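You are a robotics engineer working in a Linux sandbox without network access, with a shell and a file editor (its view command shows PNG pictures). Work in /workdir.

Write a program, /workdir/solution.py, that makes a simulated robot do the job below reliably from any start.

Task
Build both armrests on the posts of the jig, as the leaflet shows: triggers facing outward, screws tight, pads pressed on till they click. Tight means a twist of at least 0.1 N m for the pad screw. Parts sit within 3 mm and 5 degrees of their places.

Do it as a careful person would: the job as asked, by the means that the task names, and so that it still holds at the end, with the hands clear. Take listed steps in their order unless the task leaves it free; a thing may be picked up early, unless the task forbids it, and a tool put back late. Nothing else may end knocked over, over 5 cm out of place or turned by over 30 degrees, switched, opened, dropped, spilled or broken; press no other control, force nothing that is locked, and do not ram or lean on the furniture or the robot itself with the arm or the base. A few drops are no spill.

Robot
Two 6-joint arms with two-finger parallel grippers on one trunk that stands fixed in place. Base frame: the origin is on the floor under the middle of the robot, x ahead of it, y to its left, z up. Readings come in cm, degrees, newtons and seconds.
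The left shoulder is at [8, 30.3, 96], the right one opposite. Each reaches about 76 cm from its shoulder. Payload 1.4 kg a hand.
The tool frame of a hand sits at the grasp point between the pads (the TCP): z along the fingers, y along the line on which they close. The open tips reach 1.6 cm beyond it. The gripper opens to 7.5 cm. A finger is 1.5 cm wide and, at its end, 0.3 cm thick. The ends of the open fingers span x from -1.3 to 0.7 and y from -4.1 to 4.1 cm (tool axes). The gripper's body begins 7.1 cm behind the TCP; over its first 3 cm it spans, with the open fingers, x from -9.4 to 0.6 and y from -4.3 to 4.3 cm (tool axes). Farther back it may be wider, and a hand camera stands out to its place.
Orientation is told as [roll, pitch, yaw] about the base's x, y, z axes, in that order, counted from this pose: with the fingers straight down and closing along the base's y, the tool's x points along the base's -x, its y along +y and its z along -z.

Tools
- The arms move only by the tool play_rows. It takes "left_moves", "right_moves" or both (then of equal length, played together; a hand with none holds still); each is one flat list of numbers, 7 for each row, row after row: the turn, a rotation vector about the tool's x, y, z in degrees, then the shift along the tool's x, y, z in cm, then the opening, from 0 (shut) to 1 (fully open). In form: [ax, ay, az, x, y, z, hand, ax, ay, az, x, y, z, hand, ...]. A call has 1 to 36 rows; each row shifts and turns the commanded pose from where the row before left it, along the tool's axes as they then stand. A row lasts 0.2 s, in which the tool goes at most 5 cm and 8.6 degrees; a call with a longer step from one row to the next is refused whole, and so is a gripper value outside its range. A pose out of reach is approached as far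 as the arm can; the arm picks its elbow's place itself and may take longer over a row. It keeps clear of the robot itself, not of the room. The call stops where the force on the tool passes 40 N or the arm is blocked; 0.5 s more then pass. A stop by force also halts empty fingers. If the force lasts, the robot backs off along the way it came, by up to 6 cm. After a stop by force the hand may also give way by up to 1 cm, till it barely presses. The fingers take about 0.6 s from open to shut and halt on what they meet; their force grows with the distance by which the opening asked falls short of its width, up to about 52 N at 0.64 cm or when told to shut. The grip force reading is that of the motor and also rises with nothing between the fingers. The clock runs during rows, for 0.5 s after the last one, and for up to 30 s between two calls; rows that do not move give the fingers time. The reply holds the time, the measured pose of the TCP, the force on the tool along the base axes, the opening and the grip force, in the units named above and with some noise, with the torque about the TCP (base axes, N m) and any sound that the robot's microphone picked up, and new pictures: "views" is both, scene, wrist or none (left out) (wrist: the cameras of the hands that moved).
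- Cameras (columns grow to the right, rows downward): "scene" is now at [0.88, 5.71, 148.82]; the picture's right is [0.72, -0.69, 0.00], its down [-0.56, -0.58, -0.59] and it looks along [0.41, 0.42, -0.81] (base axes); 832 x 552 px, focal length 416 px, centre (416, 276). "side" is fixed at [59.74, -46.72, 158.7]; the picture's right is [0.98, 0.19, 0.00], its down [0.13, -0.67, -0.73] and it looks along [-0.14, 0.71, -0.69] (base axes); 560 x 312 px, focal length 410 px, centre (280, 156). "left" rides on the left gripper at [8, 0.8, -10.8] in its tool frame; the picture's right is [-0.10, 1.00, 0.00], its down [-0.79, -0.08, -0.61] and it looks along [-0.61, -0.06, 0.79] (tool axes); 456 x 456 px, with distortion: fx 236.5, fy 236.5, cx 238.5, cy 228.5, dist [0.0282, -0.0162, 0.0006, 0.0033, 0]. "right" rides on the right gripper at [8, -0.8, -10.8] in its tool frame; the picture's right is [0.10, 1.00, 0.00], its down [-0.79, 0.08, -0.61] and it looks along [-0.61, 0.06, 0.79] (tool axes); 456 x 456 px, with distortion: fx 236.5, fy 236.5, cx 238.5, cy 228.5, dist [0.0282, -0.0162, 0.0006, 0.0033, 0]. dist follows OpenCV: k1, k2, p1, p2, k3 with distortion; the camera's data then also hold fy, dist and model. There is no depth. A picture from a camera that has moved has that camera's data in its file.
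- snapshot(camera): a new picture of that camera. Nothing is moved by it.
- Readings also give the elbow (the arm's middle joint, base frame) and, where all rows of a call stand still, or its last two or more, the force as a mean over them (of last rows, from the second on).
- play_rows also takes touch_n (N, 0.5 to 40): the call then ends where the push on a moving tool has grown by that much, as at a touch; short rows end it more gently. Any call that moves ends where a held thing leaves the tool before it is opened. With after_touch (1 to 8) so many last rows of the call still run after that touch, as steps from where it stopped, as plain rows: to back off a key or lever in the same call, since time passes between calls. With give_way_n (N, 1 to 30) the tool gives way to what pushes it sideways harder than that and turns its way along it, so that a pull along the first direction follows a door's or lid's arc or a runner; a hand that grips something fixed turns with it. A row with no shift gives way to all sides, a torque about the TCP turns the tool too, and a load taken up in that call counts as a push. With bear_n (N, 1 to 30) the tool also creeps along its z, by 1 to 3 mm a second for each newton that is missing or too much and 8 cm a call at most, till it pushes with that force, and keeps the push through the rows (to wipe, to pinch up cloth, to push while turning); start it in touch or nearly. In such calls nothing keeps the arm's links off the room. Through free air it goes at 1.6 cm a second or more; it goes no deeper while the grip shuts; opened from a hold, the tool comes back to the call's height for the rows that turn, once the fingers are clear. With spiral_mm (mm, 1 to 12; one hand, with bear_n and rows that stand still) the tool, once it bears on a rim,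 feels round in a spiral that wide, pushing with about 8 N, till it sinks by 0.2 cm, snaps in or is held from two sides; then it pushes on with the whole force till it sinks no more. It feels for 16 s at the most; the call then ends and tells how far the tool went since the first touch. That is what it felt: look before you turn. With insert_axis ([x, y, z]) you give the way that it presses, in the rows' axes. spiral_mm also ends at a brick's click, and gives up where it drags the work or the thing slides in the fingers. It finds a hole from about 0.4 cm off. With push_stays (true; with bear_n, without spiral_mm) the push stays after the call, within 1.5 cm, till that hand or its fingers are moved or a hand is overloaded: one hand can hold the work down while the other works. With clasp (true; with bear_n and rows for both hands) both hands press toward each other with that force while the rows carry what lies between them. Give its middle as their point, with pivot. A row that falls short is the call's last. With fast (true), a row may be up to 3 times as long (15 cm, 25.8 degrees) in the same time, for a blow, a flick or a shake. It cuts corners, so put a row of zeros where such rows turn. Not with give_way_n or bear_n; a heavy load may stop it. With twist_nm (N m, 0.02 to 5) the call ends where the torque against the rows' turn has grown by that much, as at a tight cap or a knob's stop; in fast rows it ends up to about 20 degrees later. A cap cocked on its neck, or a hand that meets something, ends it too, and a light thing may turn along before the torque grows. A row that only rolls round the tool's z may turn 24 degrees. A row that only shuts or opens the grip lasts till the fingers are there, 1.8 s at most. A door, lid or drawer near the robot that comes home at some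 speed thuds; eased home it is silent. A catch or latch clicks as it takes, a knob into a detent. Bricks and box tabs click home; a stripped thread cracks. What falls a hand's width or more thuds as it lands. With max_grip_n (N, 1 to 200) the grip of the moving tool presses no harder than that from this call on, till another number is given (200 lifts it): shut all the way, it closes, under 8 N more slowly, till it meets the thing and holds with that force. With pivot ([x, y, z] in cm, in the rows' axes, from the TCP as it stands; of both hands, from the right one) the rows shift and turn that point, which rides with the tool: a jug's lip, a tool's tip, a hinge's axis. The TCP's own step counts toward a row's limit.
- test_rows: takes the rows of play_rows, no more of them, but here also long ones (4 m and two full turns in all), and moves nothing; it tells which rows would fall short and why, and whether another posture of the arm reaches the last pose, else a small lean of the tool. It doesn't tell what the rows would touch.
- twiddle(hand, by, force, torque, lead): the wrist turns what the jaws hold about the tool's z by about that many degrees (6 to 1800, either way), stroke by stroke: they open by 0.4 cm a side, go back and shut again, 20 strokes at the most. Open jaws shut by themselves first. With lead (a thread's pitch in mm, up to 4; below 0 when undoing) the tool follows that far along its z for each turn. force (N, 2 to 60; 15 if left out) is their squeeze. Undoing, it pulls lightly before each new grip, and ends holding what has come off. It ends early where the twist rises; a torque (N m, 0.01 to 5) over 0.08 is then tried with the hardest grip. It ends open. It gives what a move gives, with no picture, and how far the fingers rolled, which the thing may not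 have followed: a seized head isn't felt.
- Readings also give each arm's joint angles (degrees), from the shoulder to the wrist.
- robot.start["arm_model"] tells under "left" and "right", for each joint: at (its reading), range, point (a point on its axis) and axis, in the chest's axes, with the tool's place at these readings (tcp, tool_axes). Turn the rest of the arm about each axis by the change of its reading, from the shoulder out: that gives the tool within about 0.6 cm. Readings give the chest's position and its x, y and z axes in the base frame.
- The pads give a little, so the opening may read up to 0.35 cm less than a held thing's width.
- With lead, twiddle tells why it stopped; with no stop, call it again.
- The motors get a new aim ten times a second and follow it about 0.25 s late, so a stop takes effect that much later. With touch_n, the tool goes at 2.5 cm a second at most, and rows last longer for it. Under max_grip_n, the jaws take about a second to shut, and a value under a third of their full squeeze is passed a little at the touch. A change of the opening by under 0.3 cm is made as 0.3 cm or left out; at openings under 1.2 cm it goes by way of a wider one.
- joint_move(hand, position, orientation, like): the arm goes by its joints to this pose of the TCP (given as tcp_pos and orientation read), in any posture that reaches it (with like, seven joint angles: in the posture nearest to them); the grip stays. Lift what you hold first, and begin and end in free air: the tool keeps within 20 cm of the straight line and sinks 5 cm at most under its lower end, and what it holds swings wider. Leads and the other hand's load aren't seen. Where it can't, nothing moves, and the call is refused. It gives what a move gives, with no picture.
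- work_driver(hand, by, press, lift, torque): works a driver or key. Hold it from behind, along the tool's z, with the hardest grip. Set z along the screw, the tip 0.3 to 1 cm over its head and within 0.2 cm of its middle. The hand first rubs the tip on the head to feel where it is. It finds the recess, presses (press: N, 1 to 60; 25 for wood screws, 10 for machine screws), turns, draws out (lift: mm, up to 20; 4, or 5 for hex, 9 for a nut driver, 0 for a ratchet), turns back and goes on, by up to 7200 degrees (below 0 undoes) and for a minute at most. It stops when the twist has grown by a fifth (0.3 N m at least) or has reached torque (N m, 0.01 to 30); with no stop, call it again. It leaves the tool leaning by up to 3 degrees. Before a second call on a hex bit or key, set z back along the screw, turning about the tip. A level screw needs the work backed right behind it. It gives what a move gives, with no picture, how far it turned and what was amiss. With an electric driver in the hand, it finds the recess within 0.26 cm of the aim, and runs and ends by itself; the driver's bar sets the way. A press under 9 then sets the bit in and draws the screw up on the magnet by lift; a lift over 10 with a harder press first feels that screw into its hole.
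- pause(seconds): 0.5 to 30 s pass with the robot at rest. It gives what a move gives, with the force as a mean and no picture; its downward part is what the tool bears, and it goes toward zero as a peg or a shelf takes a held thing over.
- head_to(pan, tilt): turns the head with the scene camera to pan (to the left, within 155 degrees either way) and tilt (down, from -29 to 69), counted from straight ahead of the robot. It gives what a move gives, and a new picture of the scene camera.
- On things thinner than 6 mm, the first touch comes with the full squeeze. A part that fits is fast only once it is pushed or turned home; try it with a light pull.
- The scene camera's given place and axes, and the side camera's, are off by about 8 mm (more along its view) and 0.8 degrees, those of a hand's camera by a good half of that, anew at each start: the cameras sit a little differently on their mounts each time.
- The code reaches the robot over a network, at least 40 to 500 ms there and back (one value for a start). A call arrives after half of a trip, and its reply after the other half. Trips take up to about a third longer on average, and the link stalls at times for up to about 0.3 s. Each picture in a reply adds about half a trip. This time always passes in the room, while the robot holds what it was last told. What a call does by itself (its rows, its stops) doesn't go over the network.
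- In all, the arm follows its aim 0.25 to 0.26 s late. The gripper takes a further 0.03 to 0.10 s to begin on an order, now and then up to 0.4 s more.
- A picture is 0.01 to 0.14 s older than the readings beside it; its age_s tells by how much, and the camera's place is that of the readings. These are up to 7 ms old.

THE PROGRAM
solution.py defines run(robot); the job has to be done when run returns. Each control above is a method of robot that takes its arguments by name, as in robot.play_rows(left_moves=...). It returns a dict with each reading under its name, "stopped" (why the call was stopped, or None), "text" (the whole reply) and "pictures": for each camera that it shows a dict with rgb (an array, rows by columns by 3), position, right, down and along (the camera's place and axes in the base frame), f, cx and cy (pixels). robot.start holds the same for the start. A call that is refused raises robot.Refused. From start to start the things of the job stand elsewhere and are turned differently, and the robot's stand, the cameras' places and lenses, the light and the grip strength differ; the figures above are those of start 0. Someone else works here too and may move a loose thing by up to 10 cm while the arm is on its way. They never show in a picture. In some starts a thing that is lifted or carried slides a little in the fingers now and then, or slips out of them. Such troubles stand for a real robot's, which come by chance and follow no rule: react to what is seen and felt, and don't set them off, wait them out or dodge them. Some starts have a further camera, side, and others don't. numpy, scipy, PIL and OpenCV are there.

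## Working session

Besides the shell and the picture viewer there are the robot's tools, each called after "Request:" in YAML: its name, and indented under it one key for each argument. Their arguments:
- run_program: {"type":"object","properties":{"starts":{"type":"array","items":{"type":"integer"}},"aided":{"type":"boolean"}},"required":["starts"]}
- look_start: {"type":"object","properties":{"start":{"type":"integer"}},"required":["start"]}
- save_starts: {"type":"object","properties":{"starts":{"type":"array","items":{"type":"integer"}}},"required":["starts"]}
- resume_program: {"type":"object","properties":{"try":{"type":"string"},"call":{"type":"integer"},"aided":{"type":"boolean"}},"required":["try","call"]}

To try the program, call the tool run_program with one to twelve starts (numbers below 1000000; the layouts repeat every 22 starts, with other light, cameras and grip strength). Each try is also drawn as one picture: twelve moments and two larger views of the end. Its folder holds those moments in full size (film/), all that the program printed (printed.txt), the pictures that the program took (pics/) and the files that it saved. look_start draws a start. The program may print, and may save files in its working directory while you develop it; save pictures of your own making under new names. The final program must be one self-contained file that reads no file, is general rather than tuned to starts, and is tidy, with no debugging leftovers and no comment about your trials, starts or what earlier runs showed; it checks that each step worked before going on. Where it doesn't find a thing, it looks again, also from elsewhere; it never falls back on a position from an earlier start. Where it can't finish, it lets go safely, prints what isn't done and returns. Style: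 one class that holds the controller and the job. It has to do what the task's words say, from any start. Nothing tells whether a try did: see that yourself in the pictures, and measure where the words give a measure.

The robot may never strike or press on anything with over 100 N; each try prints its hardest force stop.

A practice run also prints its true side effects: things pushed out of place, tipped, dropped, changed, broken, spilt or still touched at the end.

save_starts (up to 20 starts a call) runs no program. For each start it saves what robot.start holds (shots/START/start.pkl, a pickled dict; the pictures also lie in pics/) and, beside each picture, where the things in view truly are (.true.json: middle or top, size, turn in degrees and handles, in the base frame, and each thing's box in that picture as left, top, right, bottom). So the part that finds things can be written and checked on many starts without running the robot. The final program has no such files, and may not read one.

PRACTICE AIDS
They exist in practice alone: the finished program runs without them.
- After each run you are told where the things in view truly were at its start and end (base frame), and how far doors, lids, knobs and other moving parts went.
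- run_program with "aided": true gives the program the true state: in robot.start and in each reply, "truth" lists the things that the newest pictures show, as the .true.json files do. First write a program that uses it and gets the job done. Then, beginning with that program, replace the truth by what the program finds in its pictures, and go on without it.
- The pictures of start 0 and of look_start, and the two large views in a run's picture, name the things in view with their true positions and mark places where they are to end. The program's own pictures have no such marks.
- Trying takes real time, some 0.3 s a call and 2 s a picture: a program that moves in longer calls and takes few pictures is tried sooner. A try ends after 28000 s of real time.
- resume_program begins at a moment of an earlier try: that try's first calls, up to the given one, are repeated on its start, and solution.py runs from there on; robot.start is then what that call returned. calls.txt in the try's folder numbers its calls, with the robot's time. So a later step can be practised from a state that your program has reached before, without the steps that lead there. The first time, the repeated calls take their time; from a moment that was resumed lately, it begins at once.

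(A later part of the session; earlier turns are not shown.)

```bash
cd /workdir && cat src/d_look.py
```

```text
    # ------------------------------------------------------------ looking

    def robot_bodies(self):
        """Both arms as they stand now; returns the hands by name, and all parts that can hide something."""
        hands, parts = {}, []
        for arm in self.arms.values():
            poses = link_poses(arm, self.joints(arm))
            hand = hands[arm.name] = body('palm', poses[3], sigma=HAND_DOUBT)
            parts += [hand, body('camera', np.eye(4), hand)] + finger_bodies(hand, arm.width)
            parts += [body(kind, pose) for kind, pose in zip(('upper arm', 'forearm', 'wrist'), poses)]
        return hands, parts

    def views(self, *arms):
        """What the cameras of these hands see now."""
        hands, parts = self.robot_bodies()
        found = []
        for arm in arms:
            picture = self.reply.get('pictures', {}).get(arm.name) or self.call('snapshot', camera=arm.name)['pictures'][arm.name]
            hand = hands[arm.name]
            view = make_view(picture, body('block', arm.mount, hand), [p for p in parts if p.kind != 'camera' or p.parent is not hand])
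            view.hand, view.hands, view.arm = hand, hands, arm
            found.append(view)
        return found

    def head_view(self, pan, tilt):
        picture = self.call('head_to', pan=float(pan), tilt=float(tilt))['pictures']['scene']
        return make_view(picture, body('block', picture_pose(picture)), self.robot_bodies()[1])

    def viewpoints(self, arm, target, near, far, gap=2.0, clear=True, count=3000):
        """Joint angles from which the hand's camera looks at a point, and the ways from the point to the camera."""
        random = self.random.uniform
        outward = np.degrees(np.arctan2(target[1] - 30 * arm.side, target[0] - 6))
        tools = (rot(Z, outward + random(-50, 50, count)) @ rot(Y, random(-85, 30, count)) @ rot(X, random(-45, 45, count))
                 @ FINGERS_DOWN @ rot(Z, random(-110, 110, count)))
        rays = unit(np.c_[random(-0.25, 0.25, count), random(-0.5, -0.3, count), np.ones(count)]) * random(near, far, (count, 1))
        cameras = tools @ arm.mount
        tools[:, :3, 3] = target - cameras[:, :3, 3] - (cameras[:, :3, :3] @ rays[..., None])[..., 0]
        q = inverse(arm, tools)
        q = q[(joint_room(q) > 2) & (q[:, 2] > 34) & (altitude(tools) > self.headroom())]
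        eyes = (forward(arm, q) @ arm.mount)[:, :3, 3]
        if clear:
            hands, parts = self.robot_bodies()
            partner = [(part, 0.2) for part in parts if hands[self.other(arm).name] in lineage(part)]
            free = ~hidden(eyes, target, partner + [(thing, -0.05) for thing in self.things if thing.kind not in SHINY])
            q, eyes = q[free], eyes[free]
        q, eyes = q[:450], eyes[:450]
        gaps = [self.clearance(arm, q[k:k + 150], max(arm.width, arm.opening)) for k in range(0, len(q), 150)]
        free = np.concatenate(gaps + [[]]) > gap
        return q[free], eyes[free] - target

    def go_and_look(self, arm, goal):
        self.travel(arm, goal, hold=3, views='wrist')
        if abs(arm.last_move.goal - self.joints(arm))[:3].max() > 1.2:
            # A late arm may still have been on its way when the picture was taken.
            self.call('pause', seconds=1)
        return self.views(arm)[0]

    def trust(self, arm, hand):
        """Till its next long move, reckon the arm's pose from where a fit has found its hand."""
        arm.base = world(hand) @ inv(hand.pose) @ arm.base

    def astir(self, arm):
        return abs(self.joints(arm) - PARKED).max() > 8

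    def park(self, *arms):
        """Swing arms out of the way; where one hems the other in, that one goes first."""
        arms = list(filter(self.astir, arms))
        if arms and self.apart(arms[0], self.joints(arms[0]), self.joints(self.other(arms[0]))) < 8 and not self.route(arms[0], PARKED, 20):
            arms = [self.other(arms[0]), arms[0]]
        for arm in arms:
            self.travel(arm, PARKED)

    # ------------------------------------------------------------ the bench

    def find_jig(self, view):
        """The jig in a picture, starting from its red clamp; None if it isn't there."""
        best, least = None, 0.6
        for spots in patches(view, (view.colour[..., 0] > 0.7) & (view.colour[..., 1] > -0.2), 40, TABLE + 2.5):
            centre = spots.mean(0)
            _, spread, axes = np.linalg.svd(spots - centre, full_matrices=False)
            length, width = spread[:2] * np.sqrt(12 / len(spots))
            if 5 < length < 12 and 1.5 < width < 4.5 and norm(centre[:2]) < 95:
                ahead = axes[0] * np.sign(axes[0] @ centre)
                jig = body('jig', flat(*centre[:2], np.degrees(np.arctan2(ahead[1], ahead[0]))), sigma=[2, 2, 2, 3, 3, 6])
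                seen, share = fit([(view, jig)], [jig], (10, 8, 6, 4, 3, 2, 2), 6)[0]
                if seen > 150 and share > least:
                    best, least = jig, share
        return best

    def set_up(self):
        """Find the jig and the driver, and note what stands round the working area."""
        self.things = [zone(np.eye(4), (10, 100, -100, 100, 0, TABLE + 10))]
        self.park(*self.arms.values())
        pan, tilt = self.robot.start['head pan, tilt']
        for turn in (0, 25, -25, 50, -50):
            view = self.head_view(pan + turn, tilt)
            jig = self.find_jig(view)
            if jig:
                break
        else:
            raise Trouble('the jig was not found')
        eye, seen = world(view.camera)[:3, 3], world(jig)
        centre = eye + (seen[:3, 3] - eye) * (TABLE - eye[2]) / (seen[2, 3] - eye[2])
        self.jig = body('jig', flat(*centre[:2], yaw_of(seen)))
        self.things += [self.jig, zone(self.jig.pose, *SURROUNDINGS)]
        self.find_driver()
        self.calibrate()
        del self.things[0]
        grid = np.array(list(itertools.product(*(np.arange(*span, 2.0) for span in WORKING_AREA.T), [0.4])))
        cells = apply(self.jig.pose, grid)
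        self.cells = cells[(np.hypot(cells[:, 0] - 6, abs(cells[:, 1]) - 30) < 76) & (cells[:, 0] > 17)]
        self.posts = [Record(side=side, parts={}, plan={}, driven={}, tight=set()) for side in (1, -1)]
        for post, kind in itertools.product(self.posts, ('column', 'plate')):
            seat = self.seats(kind, post)[0]
            post.plan[kind] = body(kind, seat.host.pose @ seat.offset)

    def overview(self):
        """The head camera's view of the working area, set true by the jig."""
        self.park(*self.arms.values())
        x, y = self.jig.pose[:2, 3]
        view = self.head_view(np.degrees(np.arctan2(y, x)) + self.random.uniform(-6, 6), 55)
        view.camera.sigma = 0.8
        fit([(view, self.jig)], self.things, (8, 6, 4, 3, 2, 2), 8)
        accept(view.camera)
        view.camera.sigma = None
        return view

    def find_driver(self):
        for _ in range(3):
            view = self.overview()
            for spots in patches(view, (view.colour[..., 1] > 0.55) & (view.colour[..., 0] < 0), 150, TABLE + 17.5):
                if norm(spots.mean(0) - self.jig.pose[:3, 3]) < 45:
                    foot = body('block', flat(*spots.mean(0)[:2], yaw_of(self.jig.pose)), sigma=[2, 2, 0.05, 0.1, 0.1, 2])
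                    pair = [body('driver', DRIVER_STOWED, foot), body('holder', np.eye(4), foot)]
                    if fit([(view, item) for item in pair], pair, (8, 6, 4, 3, 2, 2), 5)[:, 1].min() > 0.6:
                        self.driver, self.holder = (body(item.kind, world(item)) for item in pair)
                        self.things += [self.driver, self.holder]
                        return
        raise Trouble('the electric driver was not found')

    # ------------------------------------------------------------ calibration

    def calibrate(self):
        """Learn where the arms and their cameras truly are, from pictures of the jig and of the fingers."""
        records, guess = [], np.zeros(len(CALIBRATION_DOUBT))
        for arm in self.arms.values():
            self.park(self.other(arm))
            options, rays = self.viewpoints(arm, apply(self.jig.pose, [-3, 0, 3]), 22, 40, 3)
            rays, novelty, taken, fingers = unit(rays), 0, 0, []
            for opening in (7.5, 6, 4.5, 3.2) * 4:
                k = np.argmax((novelty if taken else rays[:, 2]) - 0.0015 * norm(options - self.joints(arm)))
                change = np.minimum(norm(rays - rays[k]), 0.6) + 0.003 * np.minimum(norm(options - options[k]), 100)
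                novelty = np.minimum(novelty, change) if taken else change
                arm.opening = opening
                view = self.go_and_look(arm, inverse(arm, forward(Record(side=arm.side, base=arm.base), options[k])))
                if len(fingers) < 4:
                    fingers.append((view, arm.width))
                    self.place_camera(arm, fingers)
                jig = self.sight_jig(view)
                if jig:
                    records.append(Record(arm=arm, read=arm.read, slack=arm.slack / arm.backlash.clip(1e-6), seen=inv(world(view.camera)) @ world(jig),
                                          weight=np.linalg.cholesky(np.linalg.inv(jig.covariance + np.diag(VIEW_NOISE) ** 2)).T))
                    guess = self.solve_calibration(records, guess)
                    taken += 1
                else:
                    rays[k, 2] = -9
                if taken == 10:
                    break
            if taken < 5:
                raise Trouble('the %s camera could not be calibrated' % arm.name)

    def place_camera(self, arm, pictures):
        """Find where a hand's camera sits from pictures of its fingers, given as (view, opening)."""
        results = []
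        for x, y in sorted(itertools.product((0, -0.6, 0.6), repeat=2), key=norm):
            camera = body('block', arm.given_mount @ shift(x, y), sigma=[0.4, 0.4, 0.7, 0.3, 0.3, 0.3])
            views = [Record(**{**vars(view), 'camera': camera, 'robot_parts': finger_bodies(None, width)}) for view, width in pictures]
            share = fit([(view, finger) for view in views for finger in view.robot_parts[:2]], [], (6, 4, 3, 2, 2), 6)[:, 1].mean()
            results.append((share, world(camera)))
            if share > 0.9:
                break
        arm.given_mount = max(results, key=first)[1]
        self.note('camera', len(results), max(results, key=first)[0], arm.given_mount[:3, 3])

    def sight_jig(self, view):
        """The jig as a hand's camera sees it, though the camera's pose be some degrees off; None if it can't be made out."""
        clamp, nudge = apply(self.jig.pose, [0, 0, 2.3]), np.zeros(3)
        red = patches(view, (view.colour[..., 0] > 0.7) & (view.colour[..., 1] > -0.2), 150, clamp[2])
        red = [spots for spots in red if norm(spots.mean(0) - clamp) < 7]
        if red:
            nudge = np.vstack(red).mean(0) - clamp
        for offset, turn, slide in ((0, 0, 8), (1, 0, 10), (1, 4, 10), (1, -4, 10), (1, 0, 20), (1, 8, 14), (1, -8, 14)):
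            jig = body('jig', shift(*offset * nudge) @ self.jig.pose @ rot(Z, turn), sigma=[2, 2, 2, 4, 4, 4])
            seen, share = fit([(view, jig)], [jig], (10, 8, 6, 4, 3, 2, 2), slide)[0]
            if seen > 150 and share > 0.72:
                return jig
        return None

    def solve_calibration(self, records, guess):
        """Fit joint offsets, shoulders and camera mounts so that all sightings put the jig in one place."""
        def models(x):
            away = self.jig.pose @ inv(self.jig.pose @ flat(*x[:3], 0))
            for arm, p in zip(self.arms.values(), x[3:].reshape(2, -1)):
                yield arm, Record(side=arm.side, offset=p[:6], base=away @ arm.nominal.base @ from_step(SHOULDER_SAG + p[6:12]),
                                  mount=arm.given_mount @ from_step(p[12:18]), backlash=BACKLASH + [p[18], 0, 0, 0, 0, 0])

        def misses(x):
            found = [x / CALIBRATION_DOUBT]
            for arm, model in models(x):
                own = [(r.read + model.offset + r.slack * model.backlash, r.seen, r.weight) for r in records if r.arm is arm]
                if own:
                    q, seen, weights = map(np.array, zip(*own))
                    found.append((weights @ to_step(inv(self.jig.pose) @ forward(model, q) @ model.mount @ seen)[..., None]).ravel())
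            return np.concatenate(found)

        best = least_squares(misses, guess, loss='soft_l1', f_scale=2, x_scale=CALIBRATION_DOUBT, max_nfev=15).x
        for arm, model in models(best):
            vars(arm).update(vars(model), usual_base=model.base, backlash=abs(model.backlash))
        return best

    # ------------------------------------------------------------ loose parts

    def loose(self, kind):
        return [thing for thing in self.things if thing.kind == kind and thing.loose]

    def forget(self, thing):
        self.things = [other for other in self.things if other is not thing]
        if thing.sure:
            self.last_seen, self.counted = thing.pose[:3, 3], False
            self.mislaid.add(thing.kind)

    def candidates(self, view, kind, known, centre, reach):
        """The parts of a kind that a view shows round a place: for each its score, its pose and whether it is beyond doubt."""
        eye, found = world(view.camera)[:3, 3], []
        for rests in [RESTS[kind]] + [[rest] for rest in FALLEN.get(kind, []) if kind in self.mislaid]:
            fallen = rests is not RESTS[kind]
            for score, pose in detect(view, kind, known, centre, reach, 4 + 4 * (kind in SHINY), rests):
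                place = apply(inv(self.jig.pose), pose[:3, 3])[:2]
                on_trunk = pose[0, 3] < 17.5 and abs(pose[1, 3]) < 45
                plain, share = bool(kind not in SHINY or norm(pose[:3, 3] - eye) < 32), 0
                good = score > (0.25 if plain or kind == 'spring' else 0.15) and not on_trunk and (place == place.clip(*WORKING_AREA)).all()
                if good and plain:
                    pose, share = recognise(view, kind, pose, known)
                    least = (0.45, 1.03) if fallen and kind in SHINY else (0.68, 1.12) if fallen else (0.55, 1.12)
                    good = share > least[0] and score + share > least[1]
                if good:
                    sure = plain and score > 0.5 * (kind in ('plate', 'pad', 'trigger'))
                    found.append(Record(merit=score + share - 0.05 * fallen, score=score, kind=kind, pose=pose, sure=sure))
        found.sort(key=lambda part: -part.merit)
        return [part for k, part in enumerate(found) if not any(same_place(part, better) for better in found[:k])]

    def take_stock(self, view, centre, reach):
        """Bring the list of loose parts up to date with what a view shows round a place; notes which of them it shows for sure."""
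        view.hand.sigma, view.shown = None, []
        eye = world(view.camera)[:3, 3]
        earlier = [thing for thing in self.things if thing.loose and norm(thing.pose[:2, 3] - centre[:2]) < reach]
        known = [thing for thing in self.things if thing not in earlier]
        for kind in LOOKS:
            for part in self.candidates(view, kind, known, centre, reach):
                distance = norm(part.pose[:3, 3] - eye)
                twin = min((t for t in earlier if t.kind == kind), key=lambda t: norm(top_of(t) - top_of(part)), default=None)
                if twin is None or not same_place(twin, part, 1.8):
                    twin = body(kind, part.pose)
                    twin.loose, twin.distance = True, np.inf
                    self.things.append(twin)
                else:
                    earlier.remove(twin)
                if distance < max(twin.distance, PARTS[kind].distance + 6):
                    twin.pose, twin.distance, twin.score = part.pose, distance, part.score
                twin.sure |= part.sure
                known.append(twin)
                view.shown += [twin] * part.sure
        for thing in earlier:
            middle = apply(thing.pose, [PARTS[thing.kind].middle])
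            if in_view(view, middle, known)[0] and norm(middle[0] - eye) < (max(thing.distance + 10, 32) if thing.kind in SHINY else 150):
                if not thing.sure or likeness(view.colour[silhouettes(view, [thing], 0) > 0], thing.kind).mean() < 0.2:
                    self.forget(thing)
        view.hand.sigma = HAND_DOUBT
        self.note('stock', centre[:2], [(t.kind[:3], *t.pose[:2, 3].round().astype(int).tolist(), round(t.score, 2)) for t in known if t.loose and (t in view.shown or reach > 20)])

    def survey(self):
        """Take stock of the whole working area with the head camera."""
        view = self.overview()
        view.hand = Record()
        self.take_stock(view, apply(self.jig.pose, [-5, 0, 0]), 60)
        self.unseen = np.where(in_view(view, self.cells, self.things), 0.1, 1.0) + (norm((self.cells - self.last_seen)[:, :2]) < 13)

    def examine(self, place, distance):
        """Look down on a place from close by, and take stock there; returns the view, if there is a way to one."""
        self.unseen[norm(self.cells - place) < 10] *= 0.5
        distance = max(distance, self.headroom() + 14)
        for extra in (0, 7, 15):
            options = []
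            for arm in self.arms.values():
                if not arm.held:
                    q, rays = self.viewpoints(arm, place, distance - 3 + extra, distance + 3 + extra)
                    merits = np.minimum(unit(rays)[:, 2], 0.93) + 0.1 * np.sign(place[1]) * arm.side - 0.0007 * norm(q - self.joints(arm))
                    options += [(merit + self.random.uniform(0, 0.05), arm, goal) for merit, goal in zip(merits, q)]
            if options and (max(options, key=first)[0] > 0.5 or extra == 15):
                _, arm, goal = max(options, key=first)
                self.park(self.other(arm))
                arm.opening = FULL_OPENING
                view = self.go_and_look(arm, goal)
                self.take_stock(view, place, 13)
                near = (norm(self.cells - place) < 12) & (norm(self.cells - world(view.camera)[:3, 3]) < 31)
                self.unseen[near & in_view(view, self.cells, self.things)] *= 0.05
                return view
        return None

    def look_at(self, thing):
        """See a loose thing anew from close by; returns the view and the thing, which is None if it is not there."""
        place = top_of(thing)
        for _ in range(1 + (thing.sure or thing.score > 0.4)):
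            view = self.examine(place, PARTS[thing.kind].distance)
            seen = [other for other in view.shown if other.kind == thing.kind] if view else []
            if seen:
                break
        if thing not in seen:
            self.forget(thing)
        return view, min(seen, key=lambda other: norm(other.pose[:3, 3] - place), default=None)

    def locate(self, kind, count, sweep=True):
        """Look about till so many loose parts of a kind are known for sure; returns whether they are."""
        while sum(thing.sure for thing in self.loose(kind)) < count:
            guesses = [thing for thing in self.loose(kind) if not thing.sure]
            free = box_gap(np.c_[self.cells, np.zeros(len(self.cells))][:, None], *self.obstacles()) > 0.2
            hopes = (norm(self.cells[:, None] - self.cells) < 9) @ (self.unseen * free)
            if guesses:
                self.look_at(max(guesses, key=lambda thing: thing.score))
            elif sweep and hopes.max() > 1.2:
                self.examine(self.cells[(hopes * free).argmax()], 20)
            else:
                return False
        return True
```

```bash
cd /workdir && cat src/e_plan.py src/b1_shapes.py
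```

```text
    # ------------------------------------------------------------ choosing grasps

    def grasp_costs(self, arm, thing, tools, openings, rise):
        """The cost of each tool pose at a thing, to be reached from rise above; infinite where it is impossible."""
        low, high = inverse(arm, tools), inverse(arm, shift(z=rise) @ tools)
        room = np.minimum(joint_room(low), joint_room(high))
        costs = np.full(room.shape, np.inf)
        gaps = partial(self.clearance, arm, ignore=[thing], table=False, load=False, partner=False, sweep=rise)
        for opening in np.unique(openings):
            chosen = np.argwhere((room > 0) & (np.asarray(openings) == opening))
            for k in range(0, len(chosen), 150):
                at = tuple(chosen[k:k + 150].T)
                gap = gaps(low[at], opening)
                bare, tight = gap.copy(), abs(gap + 0.18) <= 0.3
                if tight.any():
                    bare[tight] = gaps(low[at][tight], opening, spare=0.6)
                tips = apply(tools[at], FINGER[:, :3])[..., 2].min(-1) - TABLE
                tilt = np.degrees(np.arccos(-tools[at][:, 2, 2]))
                cost = (0.08 * np.maximum(12 - room[at], 0) + 1.5 * np.maximum(0.9 - gap, 0) + 8 * np.maximum(0.12 - gap, 0)
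                        + 0.04 * np.maximum(62 - high[at][:, 2], 0) + 0.02 * np.maximum(tilt - 25, 0) + 0.003 * abs(low[at][:, 5]))
                costs[at] = np.where((bare > 0.12) & (tips > 0.03), cost, np.inf)
        return costs

    def pick_costs(self, thing, grasps):
        """The cost of taking a thing from where it lies, for each arm (rows) and grasp (columns)."""
        tools = thing.pose @ np.array([grasp.approach for grasp in grasps])
        level = np.where(abs(tools[:, 2, 1]) < 0.2, [grasp.cost for grasp in grasps], np.inf)
        return np.array([level + self.grasp_costs(arm, thing, tools, [grasp.opening for grasp in grasps], 3.5) for arm in self.arms.values()])

    def put_costs(self, arm, thing, poses, grasps, rise, release=False):
        """The cost of holding a thing at each pose (rows) with each grasp (columns)."""
        tools = shift(z=[release * grasp.release for grasp in grasps]) @ (np.array(poses)[:, None] @ [grasp.pose for grasp in grasps])
        return self.grasp_costs(arm, thing, tools, [grasp.width + 0.9 for grasp in grasps], rise)

    def best_pose(self, arm, poses, rise):
        """The index of the pose to which the arm best brings what it holds."""
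        costs = self.put_costs(arm, arm.held, poses, [grasp(inv(arm.grip), arm.width)], rise)[:, 0]
        if not np.isfinite(costs.min()):
            raise Trouble('the %s cannot be brought to a place' % arm.held.kind)
        return costs.argmin()

    def staging_poses(self, thing, rest=None):
        """Poses on free parts of the table where a thing can be put down to be gripped anew."""
        rest = RESTS[thing.kind][0][0] if rest is None else rest
        yaws = np.arange(0, 360, 15 if thing.kind == 'screw' else 30)
        spheres, boxes = box_beads(BOXES[thing.kind]), self.obstacles([thing])
        spots = []
        for x, y in itertools.product(np.arange(-32, -4, 4), np.arange(-28, 29, 4)):
            spot = apply(self.jig.pose, [x, y, 0])
            poses = flat(spot[0], spot[1], yaws) @ rest
            gaps = box_gap(place_beads(poses, spheres), *boxes)
            if spot[0] > 26 and (x < -16 or abs(y) > 20) and gaps.max() > 2.5:
                spots.append((min(gaps.mean(), 6), spot, poses[gaps > 2.5]))
        chosen = []
        for _, spot, poses in sorted(spots, key=first, reverse=True):
            if all(norm(spot - taken) > 7 for taken, _ in chosen):
                chosen.append((spot, poses))
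        if not chosen:
            raise Trouble('there is no room to put a %s down' % thing.kind)
        return np.concatenate([poses for _, poses in chosen])

    def choose_move(self, thing, seats, direct=True):
        """The first carry of the cheapest way to one of the seats, or for a fallen part onto its feet.

        Returns the arm, the grasp, and the seat or a pose on the table; None if no grasp serves."""
        grasps, arms, rest = GRASPS[thing.kind], list(self.arms.values()), None
        targets, rise = [seat.host.pose @ seat.offset for seat in seats], PARTS[thing.kind].entry + 1.5
        if has_fallen(thing):
            grasps = [grasp for grasp in TURNING_GRASPS[thing.kind] if abs(thing.pose[2] @ grasp.pose[:, 1]) < 0.2]
            targets, rise = [pose for rest in righted(thing) for pose in self.staging_poses(thing, rest)], 3.5
            rest, seats, direct = shift(*-top_of(thing)[:2], -TABLE) @ thing.pose, [], True
        pairs = list(itertools.product(arms, grasps))

        def table(poses, *rise):
            return np.hstack([self.put_costs(arm, thing, poses, grasps, *rise) for arm in arms])

        picks, puts = self.pick_costs(thing, grasps).ravel(), 2 * table(targets, rise, True)
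        picks += self.random.uniform(0, min(0.6 * self.setbacks, 2), len(picks))
        options = picks + puts + (0 if direct else np.inf)
        if not options.min() < puts.min() + 3:
            stages = self.staging_poses(thing, rest)
            staged = table(stages, 3.5)
            again = staged + [grasp.cost for _, grasp in pairs]
            onward = (again + puts.min(0)).min(1)
            onward = np.minimum(onward, 3 + (again + (staged + onward[:, None]).min(0)).min(1))
            if picks.min() > 1.2 and not has_fallen(thing):
                rough = list(twisted_grasps(thing))
                costs = self.pick_costs(thing, rough)
                best = [np.unravel_index(k, costs.shape) for k in np.argsort(costs.ravel())[:12]]
                pairs += [(arms[a], rough[g]) for a, g in best]
                picks = np.r_[picks, [costs[at] + 0.5 for at in best]]
                staged = np.hstack([staged] + [self.put_costs(arms[a], thing, stages, [rough[g]], 3.5) for a, g in best])
                options = np.pad(options, ((0, 0), (0, len(best))), constant_values=np.inf)
            options = np.vstack([options, picks + staged + onward[:, None] + 3])
            targets += list(stages)
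        if not np.isfinite(options.min()):
            return None
        row, column = np.unravel_index(options.argmin(), options.shape)
        return Record(arm=pairs[column][0], grasp=pairs[column][1], target=targets[row],
                      seat=seats[row] if row < len(seats) else None, cost=options.min())

    def ease_of_pick(self, thing):
        """The cost of the best grasp that gets a part off the table."""
        return self.pick_costs(thing, TURNING_GRASPS[thing.kind] if has_fallen(thing) else list(twisted_grasps(thing))).min()

    def choose_stroke(self, thing):
        """How to rake a part that no grasp gets at into the open: arm, first tool pose, way and downward force."""
        pose, middle, boxes, strokes = thing.pose, top_of(thing), self.obstacles([thing]), []
        spheres = place_beads(pose, box_beads(BOXES[thing.kind]))
        for heading, length in itertools.product(yaw_of(self.jig.pose) + np.arange(0, 360, 15), (4, 7, 10, 13)):
            along = rot(Z, heading)[:3, 0]
            ways = np.outer(np.linspace(0, length, 14), along)
            if thing.kind in HOOKS:
                side, places, height, force = HOOKS[thing.kind]
                across = along @ pose[:3, 0]
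                spots = [apply(pose, [-np.sign(across) * side, y, height]) for y in places if abs(across) > 0.75]
            else:
                back = ((middle - spheres[spheres[:, 2] < TABLE + 1.5, :3]) @ along).max() + 0.9
                spots, force = [np.r_[(middle - back * along)[:2], TABLE + 0.4]], 0
            for spot in spots:
                # Drawn by one end, a long part trails behind the fingers.
                trails = (2 * ((spot - middle) @ pose[:3, 1]) * pose[:3, 1] + ways) @ [1, 1j, 0]
                turns = np.angle(trails / trails[0], deg=True) if thing.kind in HOOKS else np.zeros(len(ways))
                moves = shift(*(spot + ways).T) @ rot(Z, turns) @ shift(*-spot)
                gaps = box_gap(place_beads(moves, spheres), *boxes)
                if gaps.min() > min(gaps[0], 0.5) - 0.1 and np.hypot(spot[0] - 6, abs(spot[1]) - 30) < 77:
                    thing.pose = moves[-1] @ pose
                    cost = self.ease_of_pick(thing) + 0.15 * length + self.random.uniform(0, 0.3 * thing.tries)
                    strokes.append((cost, spot, ways[-1] + 0.5 * along, force))
                    thing.pose = pose
        found = []
        for cost, spot, way, force in sorted(strokes, key=first)[:80]:
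            if np.isfinite(cost) and len(found) < 12:
                for arm in self.arms.values():
                    gap, tool = self.poke(arm, thing, spot, way, force)
                    if gap > 0.03:
                        found.append((cost - 5 * gap + force * tool[2, 2], arm, tool, way, force))
        if not found:
            raise Trouble('no hand gets at the %s' % thing.kind)
        return min(found, key=first)[1:]

    def poke(self, arm, thing, spot, way, pressing):
        """The pose in which the shut fingertips come down on a spot and go along a way with the most room; returns the room too."""
        outward = np.degrees(np.arctan2(spot[1] - 30 * arm.side, spot[0] - 6))
        lowest, highest = np.array([[outward - 70, 0, -130, -0.35], [outward + 70, 80, 130, 0.35]])
        guesses = self.random.uniform(lowest, highest, (6000, 4))
        for spread in (0.06, 0.04, 0.03, 0.02, 0.01, 0.01):
            heading, tilt, roll, aside = guesses.T
            tools = rot(Z, heading) @ rot(Y, -tilt) @ FINGERS_DOWN @ rot(Z, roll) @ shift(*np.negative(FINGER_ENDS))
            spots = spot + np.outer(aside, np.cross(unit(way), [0, 0, 1]))
            spots[:, 2] -= apply(tools, list(itertools.product((0.65, -0.45), (0.3, -0.3), [1.55])))[..., 2].min(-1)
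            tools = shift(*spots.T) @ tools
            q = inverse(arm, shift(*np.array([[0, 0, 3], [0, 0, 0], way / 2, way, way + [0, 0, 3]]).T) @ tools[:, None])
            room = joint_room(q).min(1)
            chosen = np.nonzero(room > 0)[0][:300]
            if not len(chosen):
                return 0, None
            gaps = partial(self.clearance, arm, opening=0, partner=False, spare=0.4)
            gap = np.min([gaps(q[chosen, k], ignore=[thing] * bool(pressing or k > 1)) for k in range(5)], 0)
            steepness = -(0.03 if pressing else 0.002) * tilt[chosen]
            merits = np.minimum(gap, 0.4) + 0.01 * np.minimum(room[chosen], 10) + steepness - 0.1 * abs(aside[chosen])
            best = guesses[chosen[np.argsort(-merits)[:10]]]
            guesses = np.vstack([best, *self.random.normal(best, spread * (highest - lowest), (15, *best.shape))]).clip(lowest, highest)
        return min(gap[merits.argmax()], 0.4), tools[chosen[merits.argmax()]]

# ---------------------------------------------------------------- what the arms must keep clear of

# Boxes (x0, x1, y0, y1, z0, z1) in the frame of each kind of thing.
BOXES = {
    'jig': [(-6, 6, -12.5, 12.5, 0, 1.5), (-4, 4, -1.2, 1.2, 0, 2.7), (-2.2, 2.2, -7.9, 7.9, 0, 2),
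            (-1.8, 1.8, 6.1, 7.9, 0, 9.5), (-1.8, 1.8, -7.9, -6.1, 0, 9.5), (-14, -11, -8, 8, 0, 1.55)],
    'column': [(-1.6, 1.6, -2.5, 2.5, 0, 6), (-1.9, 1.9, -4.8, 4.8, 6, 8.4)],
    'trigger': [(-2.45, 2.45, -1.2, 1.2, 0, 1.55)],
    'spring': [(-0.55, 0.55, -0.55, 0.55, 0, 1.9)],
    'plate': [(-2, 2, -7, 7, 0, 0.2), (-2, -1.75, -7, 7, 0, 1.1), (1.75, 2, -7, 7, 0, 1.1)],
    'screw': [(-0.5, 0.5, -0.5, 0.5, 0, 0.4), (-0.27, 0.27, -0.27, 0.27, -1.4, 0)],
    'pad': [(-2.8, 2.8, -10, 10, 0, 2.8)],
    'driver': [(-2.1, 2.1, -2.1, 2.1, 11.4, 22), (-3, 1.4, -1.4, 1.4, 8.6, 11.4), (-0.3, 0.3, -0.3, 0.3, 0, 8.6)],
    'holder': [(-3.3, 3.7, -13.7, 5.2, 0, 7.1), (-1.7, 1.7, -10.2, -6.8, 7.1, 19.8)],
    'block': [(-1, 1, -1, 1, -1, 1)],
}


# In the frame of the jig: where parts may lie, and the leaflet, the wall and the next bench.
WORKING_AREA = np.array([[-48, -52], [22, 56]])
SURROUNDINGS = [(16, 40, -8, 45, 0, 28), (25, 40, -100, 100, 0, 60), (-60, 40, 58, 100, 0, 24)]
STEPS = ['column', 'trigger', 'spring', 'plate', 'screw', 'pad']
FINGERTIPS, FINGER_ENDS = [0.1, 0, 1.1], [0.1, 0, 1.5]
PAD_HEIGHT = 2.72
SEARCH = [(0, 0)] * 4 + [(r * np.cos(a), r * np.sin(a)) for r, a in zip(0.04 * np.sqrt(np.arange(3, 13)), 2.4 * np.arange(10))]
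# Where a fingertip catches the far side of a long part: how far from its axis, where along it, how high, and how hard it presses down.
HOOKS = {'pad': (2.9, (-8, -4, 4, 8), 2.4, 4), 'plate': (2.8, (-5.5, -2, 2, 5.5), 0.4, 0)}
DRIVER_STOWED = shift(z=0.6)


def box_beads(boxes, spacing=1.2):
    points = []
    for box in np.reshape(boxes, (-1, 3, 2)):
        axes = [np.linspace(a, b, int(2 + (b - a) / spacing)) for a, b in box]
        grid = np.array(list(itertools.product(*axes)))
        points.append(grid[((grid == box[:, 0]) | (grid == box[:, 1])).sum(1) >= 2])
    points = np.vstack(points)
    return np.c_[points, np.zeros(len(points))]


def top_of(thing):
    """A point just over the middle of a part."""
    return np.r_[apply(thing.pose, PARTS[thing.kind].middle)[:2], place_beads(thing.pose, box_beads(BOXES[thing.kind]))[:, 2].max() + 0.1]


class Trouble(Exception):
    """A step did not work."""


SCREW_LYING = shift(z=0.48) @ rot(Y, 78)

# The ways in which a part can lie on the table, the usual one first, and the turn after which it looks the same.
RESTS = {
    'column': [(np.eye(4), 180)],
    'trigger': [(np.eye(4), 180)],
    'spring': [(np.eye(4), 1)],
    'plate': [(np.eye(4), 180)],
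    'screw': [(shift(x=0.4) @ SCREW_LYING, 360), (shift(z=0.44) @ rot(Y, 180), 1)],
    'pad': [(np.eye(4), 180)],
}

# The ways in which a part can lie once it has fallen over.
FALLEN = {
    'column': [(shift(-4.5, 0, 1.5) @ rot(Y, 86.3), 360), (shift(0, 4.6, 2.22) @ rot(X, 68.2), 360), (shift(z=8.4) @ rot(Y, 180), 180)],
    'spring': [(shift(-0.9, 0, 0.59) @ rot(Y, 90), 180)],
}


def has_fallen(thing):
    return thing.kind in FALLEN and thing.pose[2, 2] < 0.7


def righted(thing):
    """The poses over a spot in which to let go of a fallen part, so that it is a step nearer to standing."""
    if thing.kind == 'spring':
        return [shift(z=0.15) @ rot(Y, lean) for lean in (-14, 14)]
    return [FALLEN['column'][0][0] if thing.pose[2, 2] < -0.5 else np.eye(4)]


def facts(count, middle, marks, entry, mouth=None, stand=0, aim=0.05, turn=1.2, rubs=(), play=0.3,
          weight=0, squeeze=30, distance=19, steep=0.3):
    """What is known of a kind of part.

    marks: the points that must come to their places, the leading one first
    entry, mouth, stand: heights over its seat at which it can first touch, meets its hole, and comes to rest
    aim, turn: how truly it has to be held there (cm, degrees)
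    rubs: the radii within which it is rubbed about if it misses its hole
    play: how far beside its place it may be seen once it is let go
    weight, squeeze: in newtons
    distance: from how far a hand's camera sees it best
    steep: the sine of the angle from above at which its seat should be watched"""
    mouth = mouth or entry
    return Record(**locals())


PARTS = {
    'column': facts(2, [0, 0, 5], [[0, 0, 0], [0, 0, 3]], 6.0, aim=0.07, weight=0.8, squeeze=200, distance=25),
    'trigger': facts(2, [0, 0, 0.7], [[-1.35, 0, 0], [-2.4, 0, 0], [0.5, 0, 0]], 1.62, aim=0.045, turn=0.8),
    'spring': facts(2, [0, 0, 0.9], [[0, 0, 0], [0, 0, 0.5]], 1.03, turn=5, rubs=(0.25, 0.35), squeeze=20),
    'plate': facts(2, [0, 0, 0.3], [[0, 0, 0.2], [0, 3.6, 0.2], [0, -3.6, 0.2]], 0.77, turn=0.5, weight=0.6, squeeze=40, distance=22),
    'screw': facts(4, [0, 0, -0.4], [[0, 0, -1.4], [0, 0, -0.8]], 1.4, 1.17, 0.68, turn=5, rubs=(0.33, 0.4, 0.5), play=0.5, distance=18, steep=0.65),
    'pad': facts(2, [0, 0, 1.3], [[0, 0, 0], [0, 7, 0], [0, -7, 0]], 1.1, aim=0.04, turn=0.3, play=0.55, weight=1.0, squeeze=40, distance=28),
    'driver': facts(1, [0, 0, 15], [[0, 0, 0], [0, 0, 4]], 6.5, 6.1, aim=0.1, turn=3, weight=4.0, squeeze=200, distance=26),
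    'bit': facts(0, [0, 0, 15], [[0, 0, 0], [0, 0, 4]], 0.93, stand=0.62, aim=0.06, turn=5, steep=0.5),
    'holder': facts(0, [0, 0, 7], [[0, 0, 7]], 0),
}

# Height of each part's seat over the foot of the column (of a column: over the table), and the turns in which it fits there.
SEATS = {'column': (3.5, [0]), 'trigger': (6.85, [0]), 'spring': (7.35, range(0, 360, 30)), 'plate': (8.4, [0, 180]),
         'screw': (8.6, range(0, 360, 10)), 'bit': (8.79, range(0, 360, 10)), 'pad': (0, [0, 180])}


def holes(post):
    """The places of the far and the near screw along the top of a post's column."""
    return -3.6 * post.side, 3.6 * post.side


def grasp(pose, width, cost=0.0, release=0.0, twists=(), approach=None):
    """A tool pose in the frame of a part.

    width: what the fingers meet
    release: how far over its seat they let go of the part
    twists: turns about the upright, in degrees, with which the fingers may also close; the part then turns into line
    approach: the tool's pose at the pick, if the part is to be let go in another"""
    approach, opening, squeeze = pose if approach is None else approach, width + 0.9, None
    return Record(**locals())


def screw_grasp(heading, tilt):
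    head = apply(SCREW_LYING, [0, 0, 0.16])[0]
    return inv(SCREW_LYING) @ pinch(head + 0.1 * np.cos(np.radians(heading)) * np.sin(np.radians(tilt)), 0, 0.06, heading, tilt)


TILTS, STEEP_TILTS, ACROSS, ALL_ROUND = np.arange(-32, 51, 4.0), np.arange(-30, 66, 5.0), (90, -90), range(-180, 180, 15)

# Grasps with which a part can be put into its seat.
GRASPS = {
    'column': [grasp(pinch(0, y, 6.3, h, t), 3.8, 0.2 * (y * h > 0)) for y in (-2, 2) for h in ACROSS for t in TILTS],
    'trigger': [grasp(pinch(0, 0, 0.6, h, t), 4.9, release=1.15) for h in ACROSS for t in TILTS],
    'spring': [grasp(pinch(0, 0, 1.1, h, t), 1.2, release=0.4) for h in ALL_ROUND[::2] for t in TILTS[::2]],
    'plate': [grasp(pinch(0, y, 0.2, h, t), 4.0, 0.3 * abs(y)) for y in (-2, 0, 2) for h in ACROSS for t in TILTS],
    'screw': [grasp(screw_grasp(h, t), 0.95, release=0.78) for h in (0, 180) for t in np.arange(-48, 43, 3.0)],
    'pad': [grasp(pinch(0, y, 0.8, h, t), 5.4, 0.3 * abs(y)) for y in (-3, 0, 3) for h in ACROSS for t in TILTS],
    'driver': [grasp(pinch(0, 0, 11.7, 0, t), 4.2) for t in np.arange(56, 89, 2.0)],
}

# Grasps that only bring a part from an awkward place or pose to a better one on the table.
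ROUGH_GRASPS = {
    'column': [grasp(pinch(0, y, 6.3, h, t), 3.8, 0.1 * abs(y), twists=(0, -15, 15, -30, 30, -40, 40))
               for y in (-3.3, -2, 2, 3.3) for h in ACROSS for t in STEEP_TILTS],
    'trigger': [grasp(pinch(x, 0, 0.3, h, t), width, twists=(0, -15, 15, -30, 30))
                for x, h, width in ((-1.35, 0, 2.4), (-1.35, 180, 2.4), (0, 90, 4.9), (0, -90, 4.9)) for t in STEEP_TILTS],
    'spring': [grasp(pinch(0, 0, 0.7, 0, t), 1.2, twists=ALL_ROUND) for t in STEEP_TILTS],
    'plate': [grasp(pinch(0, y, 0.15, h, t), 4.0, 0.08 * abs(y), twists=(0, -15, 15, -25, 25, -35, 35))
              for y in (-6, -3, 0, 3, 6) for h in ACROSS for t in STEEP_TILTS],
    'screw': [grasp(inv(RESTS['screw'][0][0]) @ pinch(0.25, 0, 0.06, 0, t), 0.95, twists=ALL_ROUND) for t in STEEP_TILTS]
             + [grasp(inv(RESTS['screw'][0][0]) @ pinch(0, 0, 0.6, 0, t - 62), 0.5, twists=ALL_ROUND,
                      approach=inv(RESTS['screw'][1][0]) @ pinch(0, 0, 0.95, 0, t)) for t in (38, 46, 54)],
    'pad': [grasp(pinch(0, y, 0.5, h, t), 5.4, 0.08 * abs(y), twists=(0, -12, 12, -22, 22))
            for y in (-7, -5, -2.5, 0, 2.5, 5, 7) for h in ACROSS for t in STEEP_TILTS],
}


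def side_grasps(heights, depth, width, tilts):
    """Grasps that reach so deep beyond a part's upright axis."""
    return [grasp(shift(z=z) @ rot(Z, h) @ rot(Y, -t) @ FINGERS_DOWN @ shift(-0.1, 0, depth - 1.5), width)
            for z in heights for h in (0, 180) for t in tilts]


# Grasps for turning a fallen part back onto its feet.
TURNING_GRASPS = {
    'column': side_grasps([2], 0.4, 4.78, range(-260, -39, 5)) + side_grasps([3], 0.4, 4.78, range(-56, -43, 3)) + ROUGH_GRASPS['column'],
    'spring': side_grasps([0.9, 1.2], 0.05, 1.2, range(-180, 180, 4)),
}


def twisted_grasps(thing):
    """The rough grasps of a thing as it lies, each with all its twists."""
    for rough in ROUGH_GRASPS[thing.kind]:
        tool = thing.pose @ rough.approach
        tips = apply(tool, FINGERTIPS)
        if abs(tool[2, 1]) < 0.1 and tool[2, 2] < -0.3:
            for twist in rough.twists:
                angle, option = np.radians(abs(twist)), Record(**vars(rough))
                option.approach = inv(thing.pose) @ shift(*tips) @ rot(Z, twist) @ shift(*-tips) @ tool
                if thing.kind in SHINY:
                    span, cost = rough.width + 0.9 * (thing.kind == 'screw') * np.sin(angle), 0.3 * np.sin(angle)
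                else:
                    span, cost = min(rough.width / np.cos(angle) + 1.6 * np.tan(angle), FULL_OPENING - 0.9), 1.4 * angle
                if thing.kind == 'screw' and thing.pose[2, 2] > 0 and np.sin(angle) > 0.75:
                    # Pinched from end to end, a screw would shoot away: the fingers take the rim of its head.
                    option.pose = option.approach = inv(thing.pose) @ shift(z=0.44) @ thing.pose @ option.approach
                    option.squeeze, cost = 10, 0.7
                option.opening, option.cost = round(span + 0.9, 1), rough.cost + cost
                yield option
```

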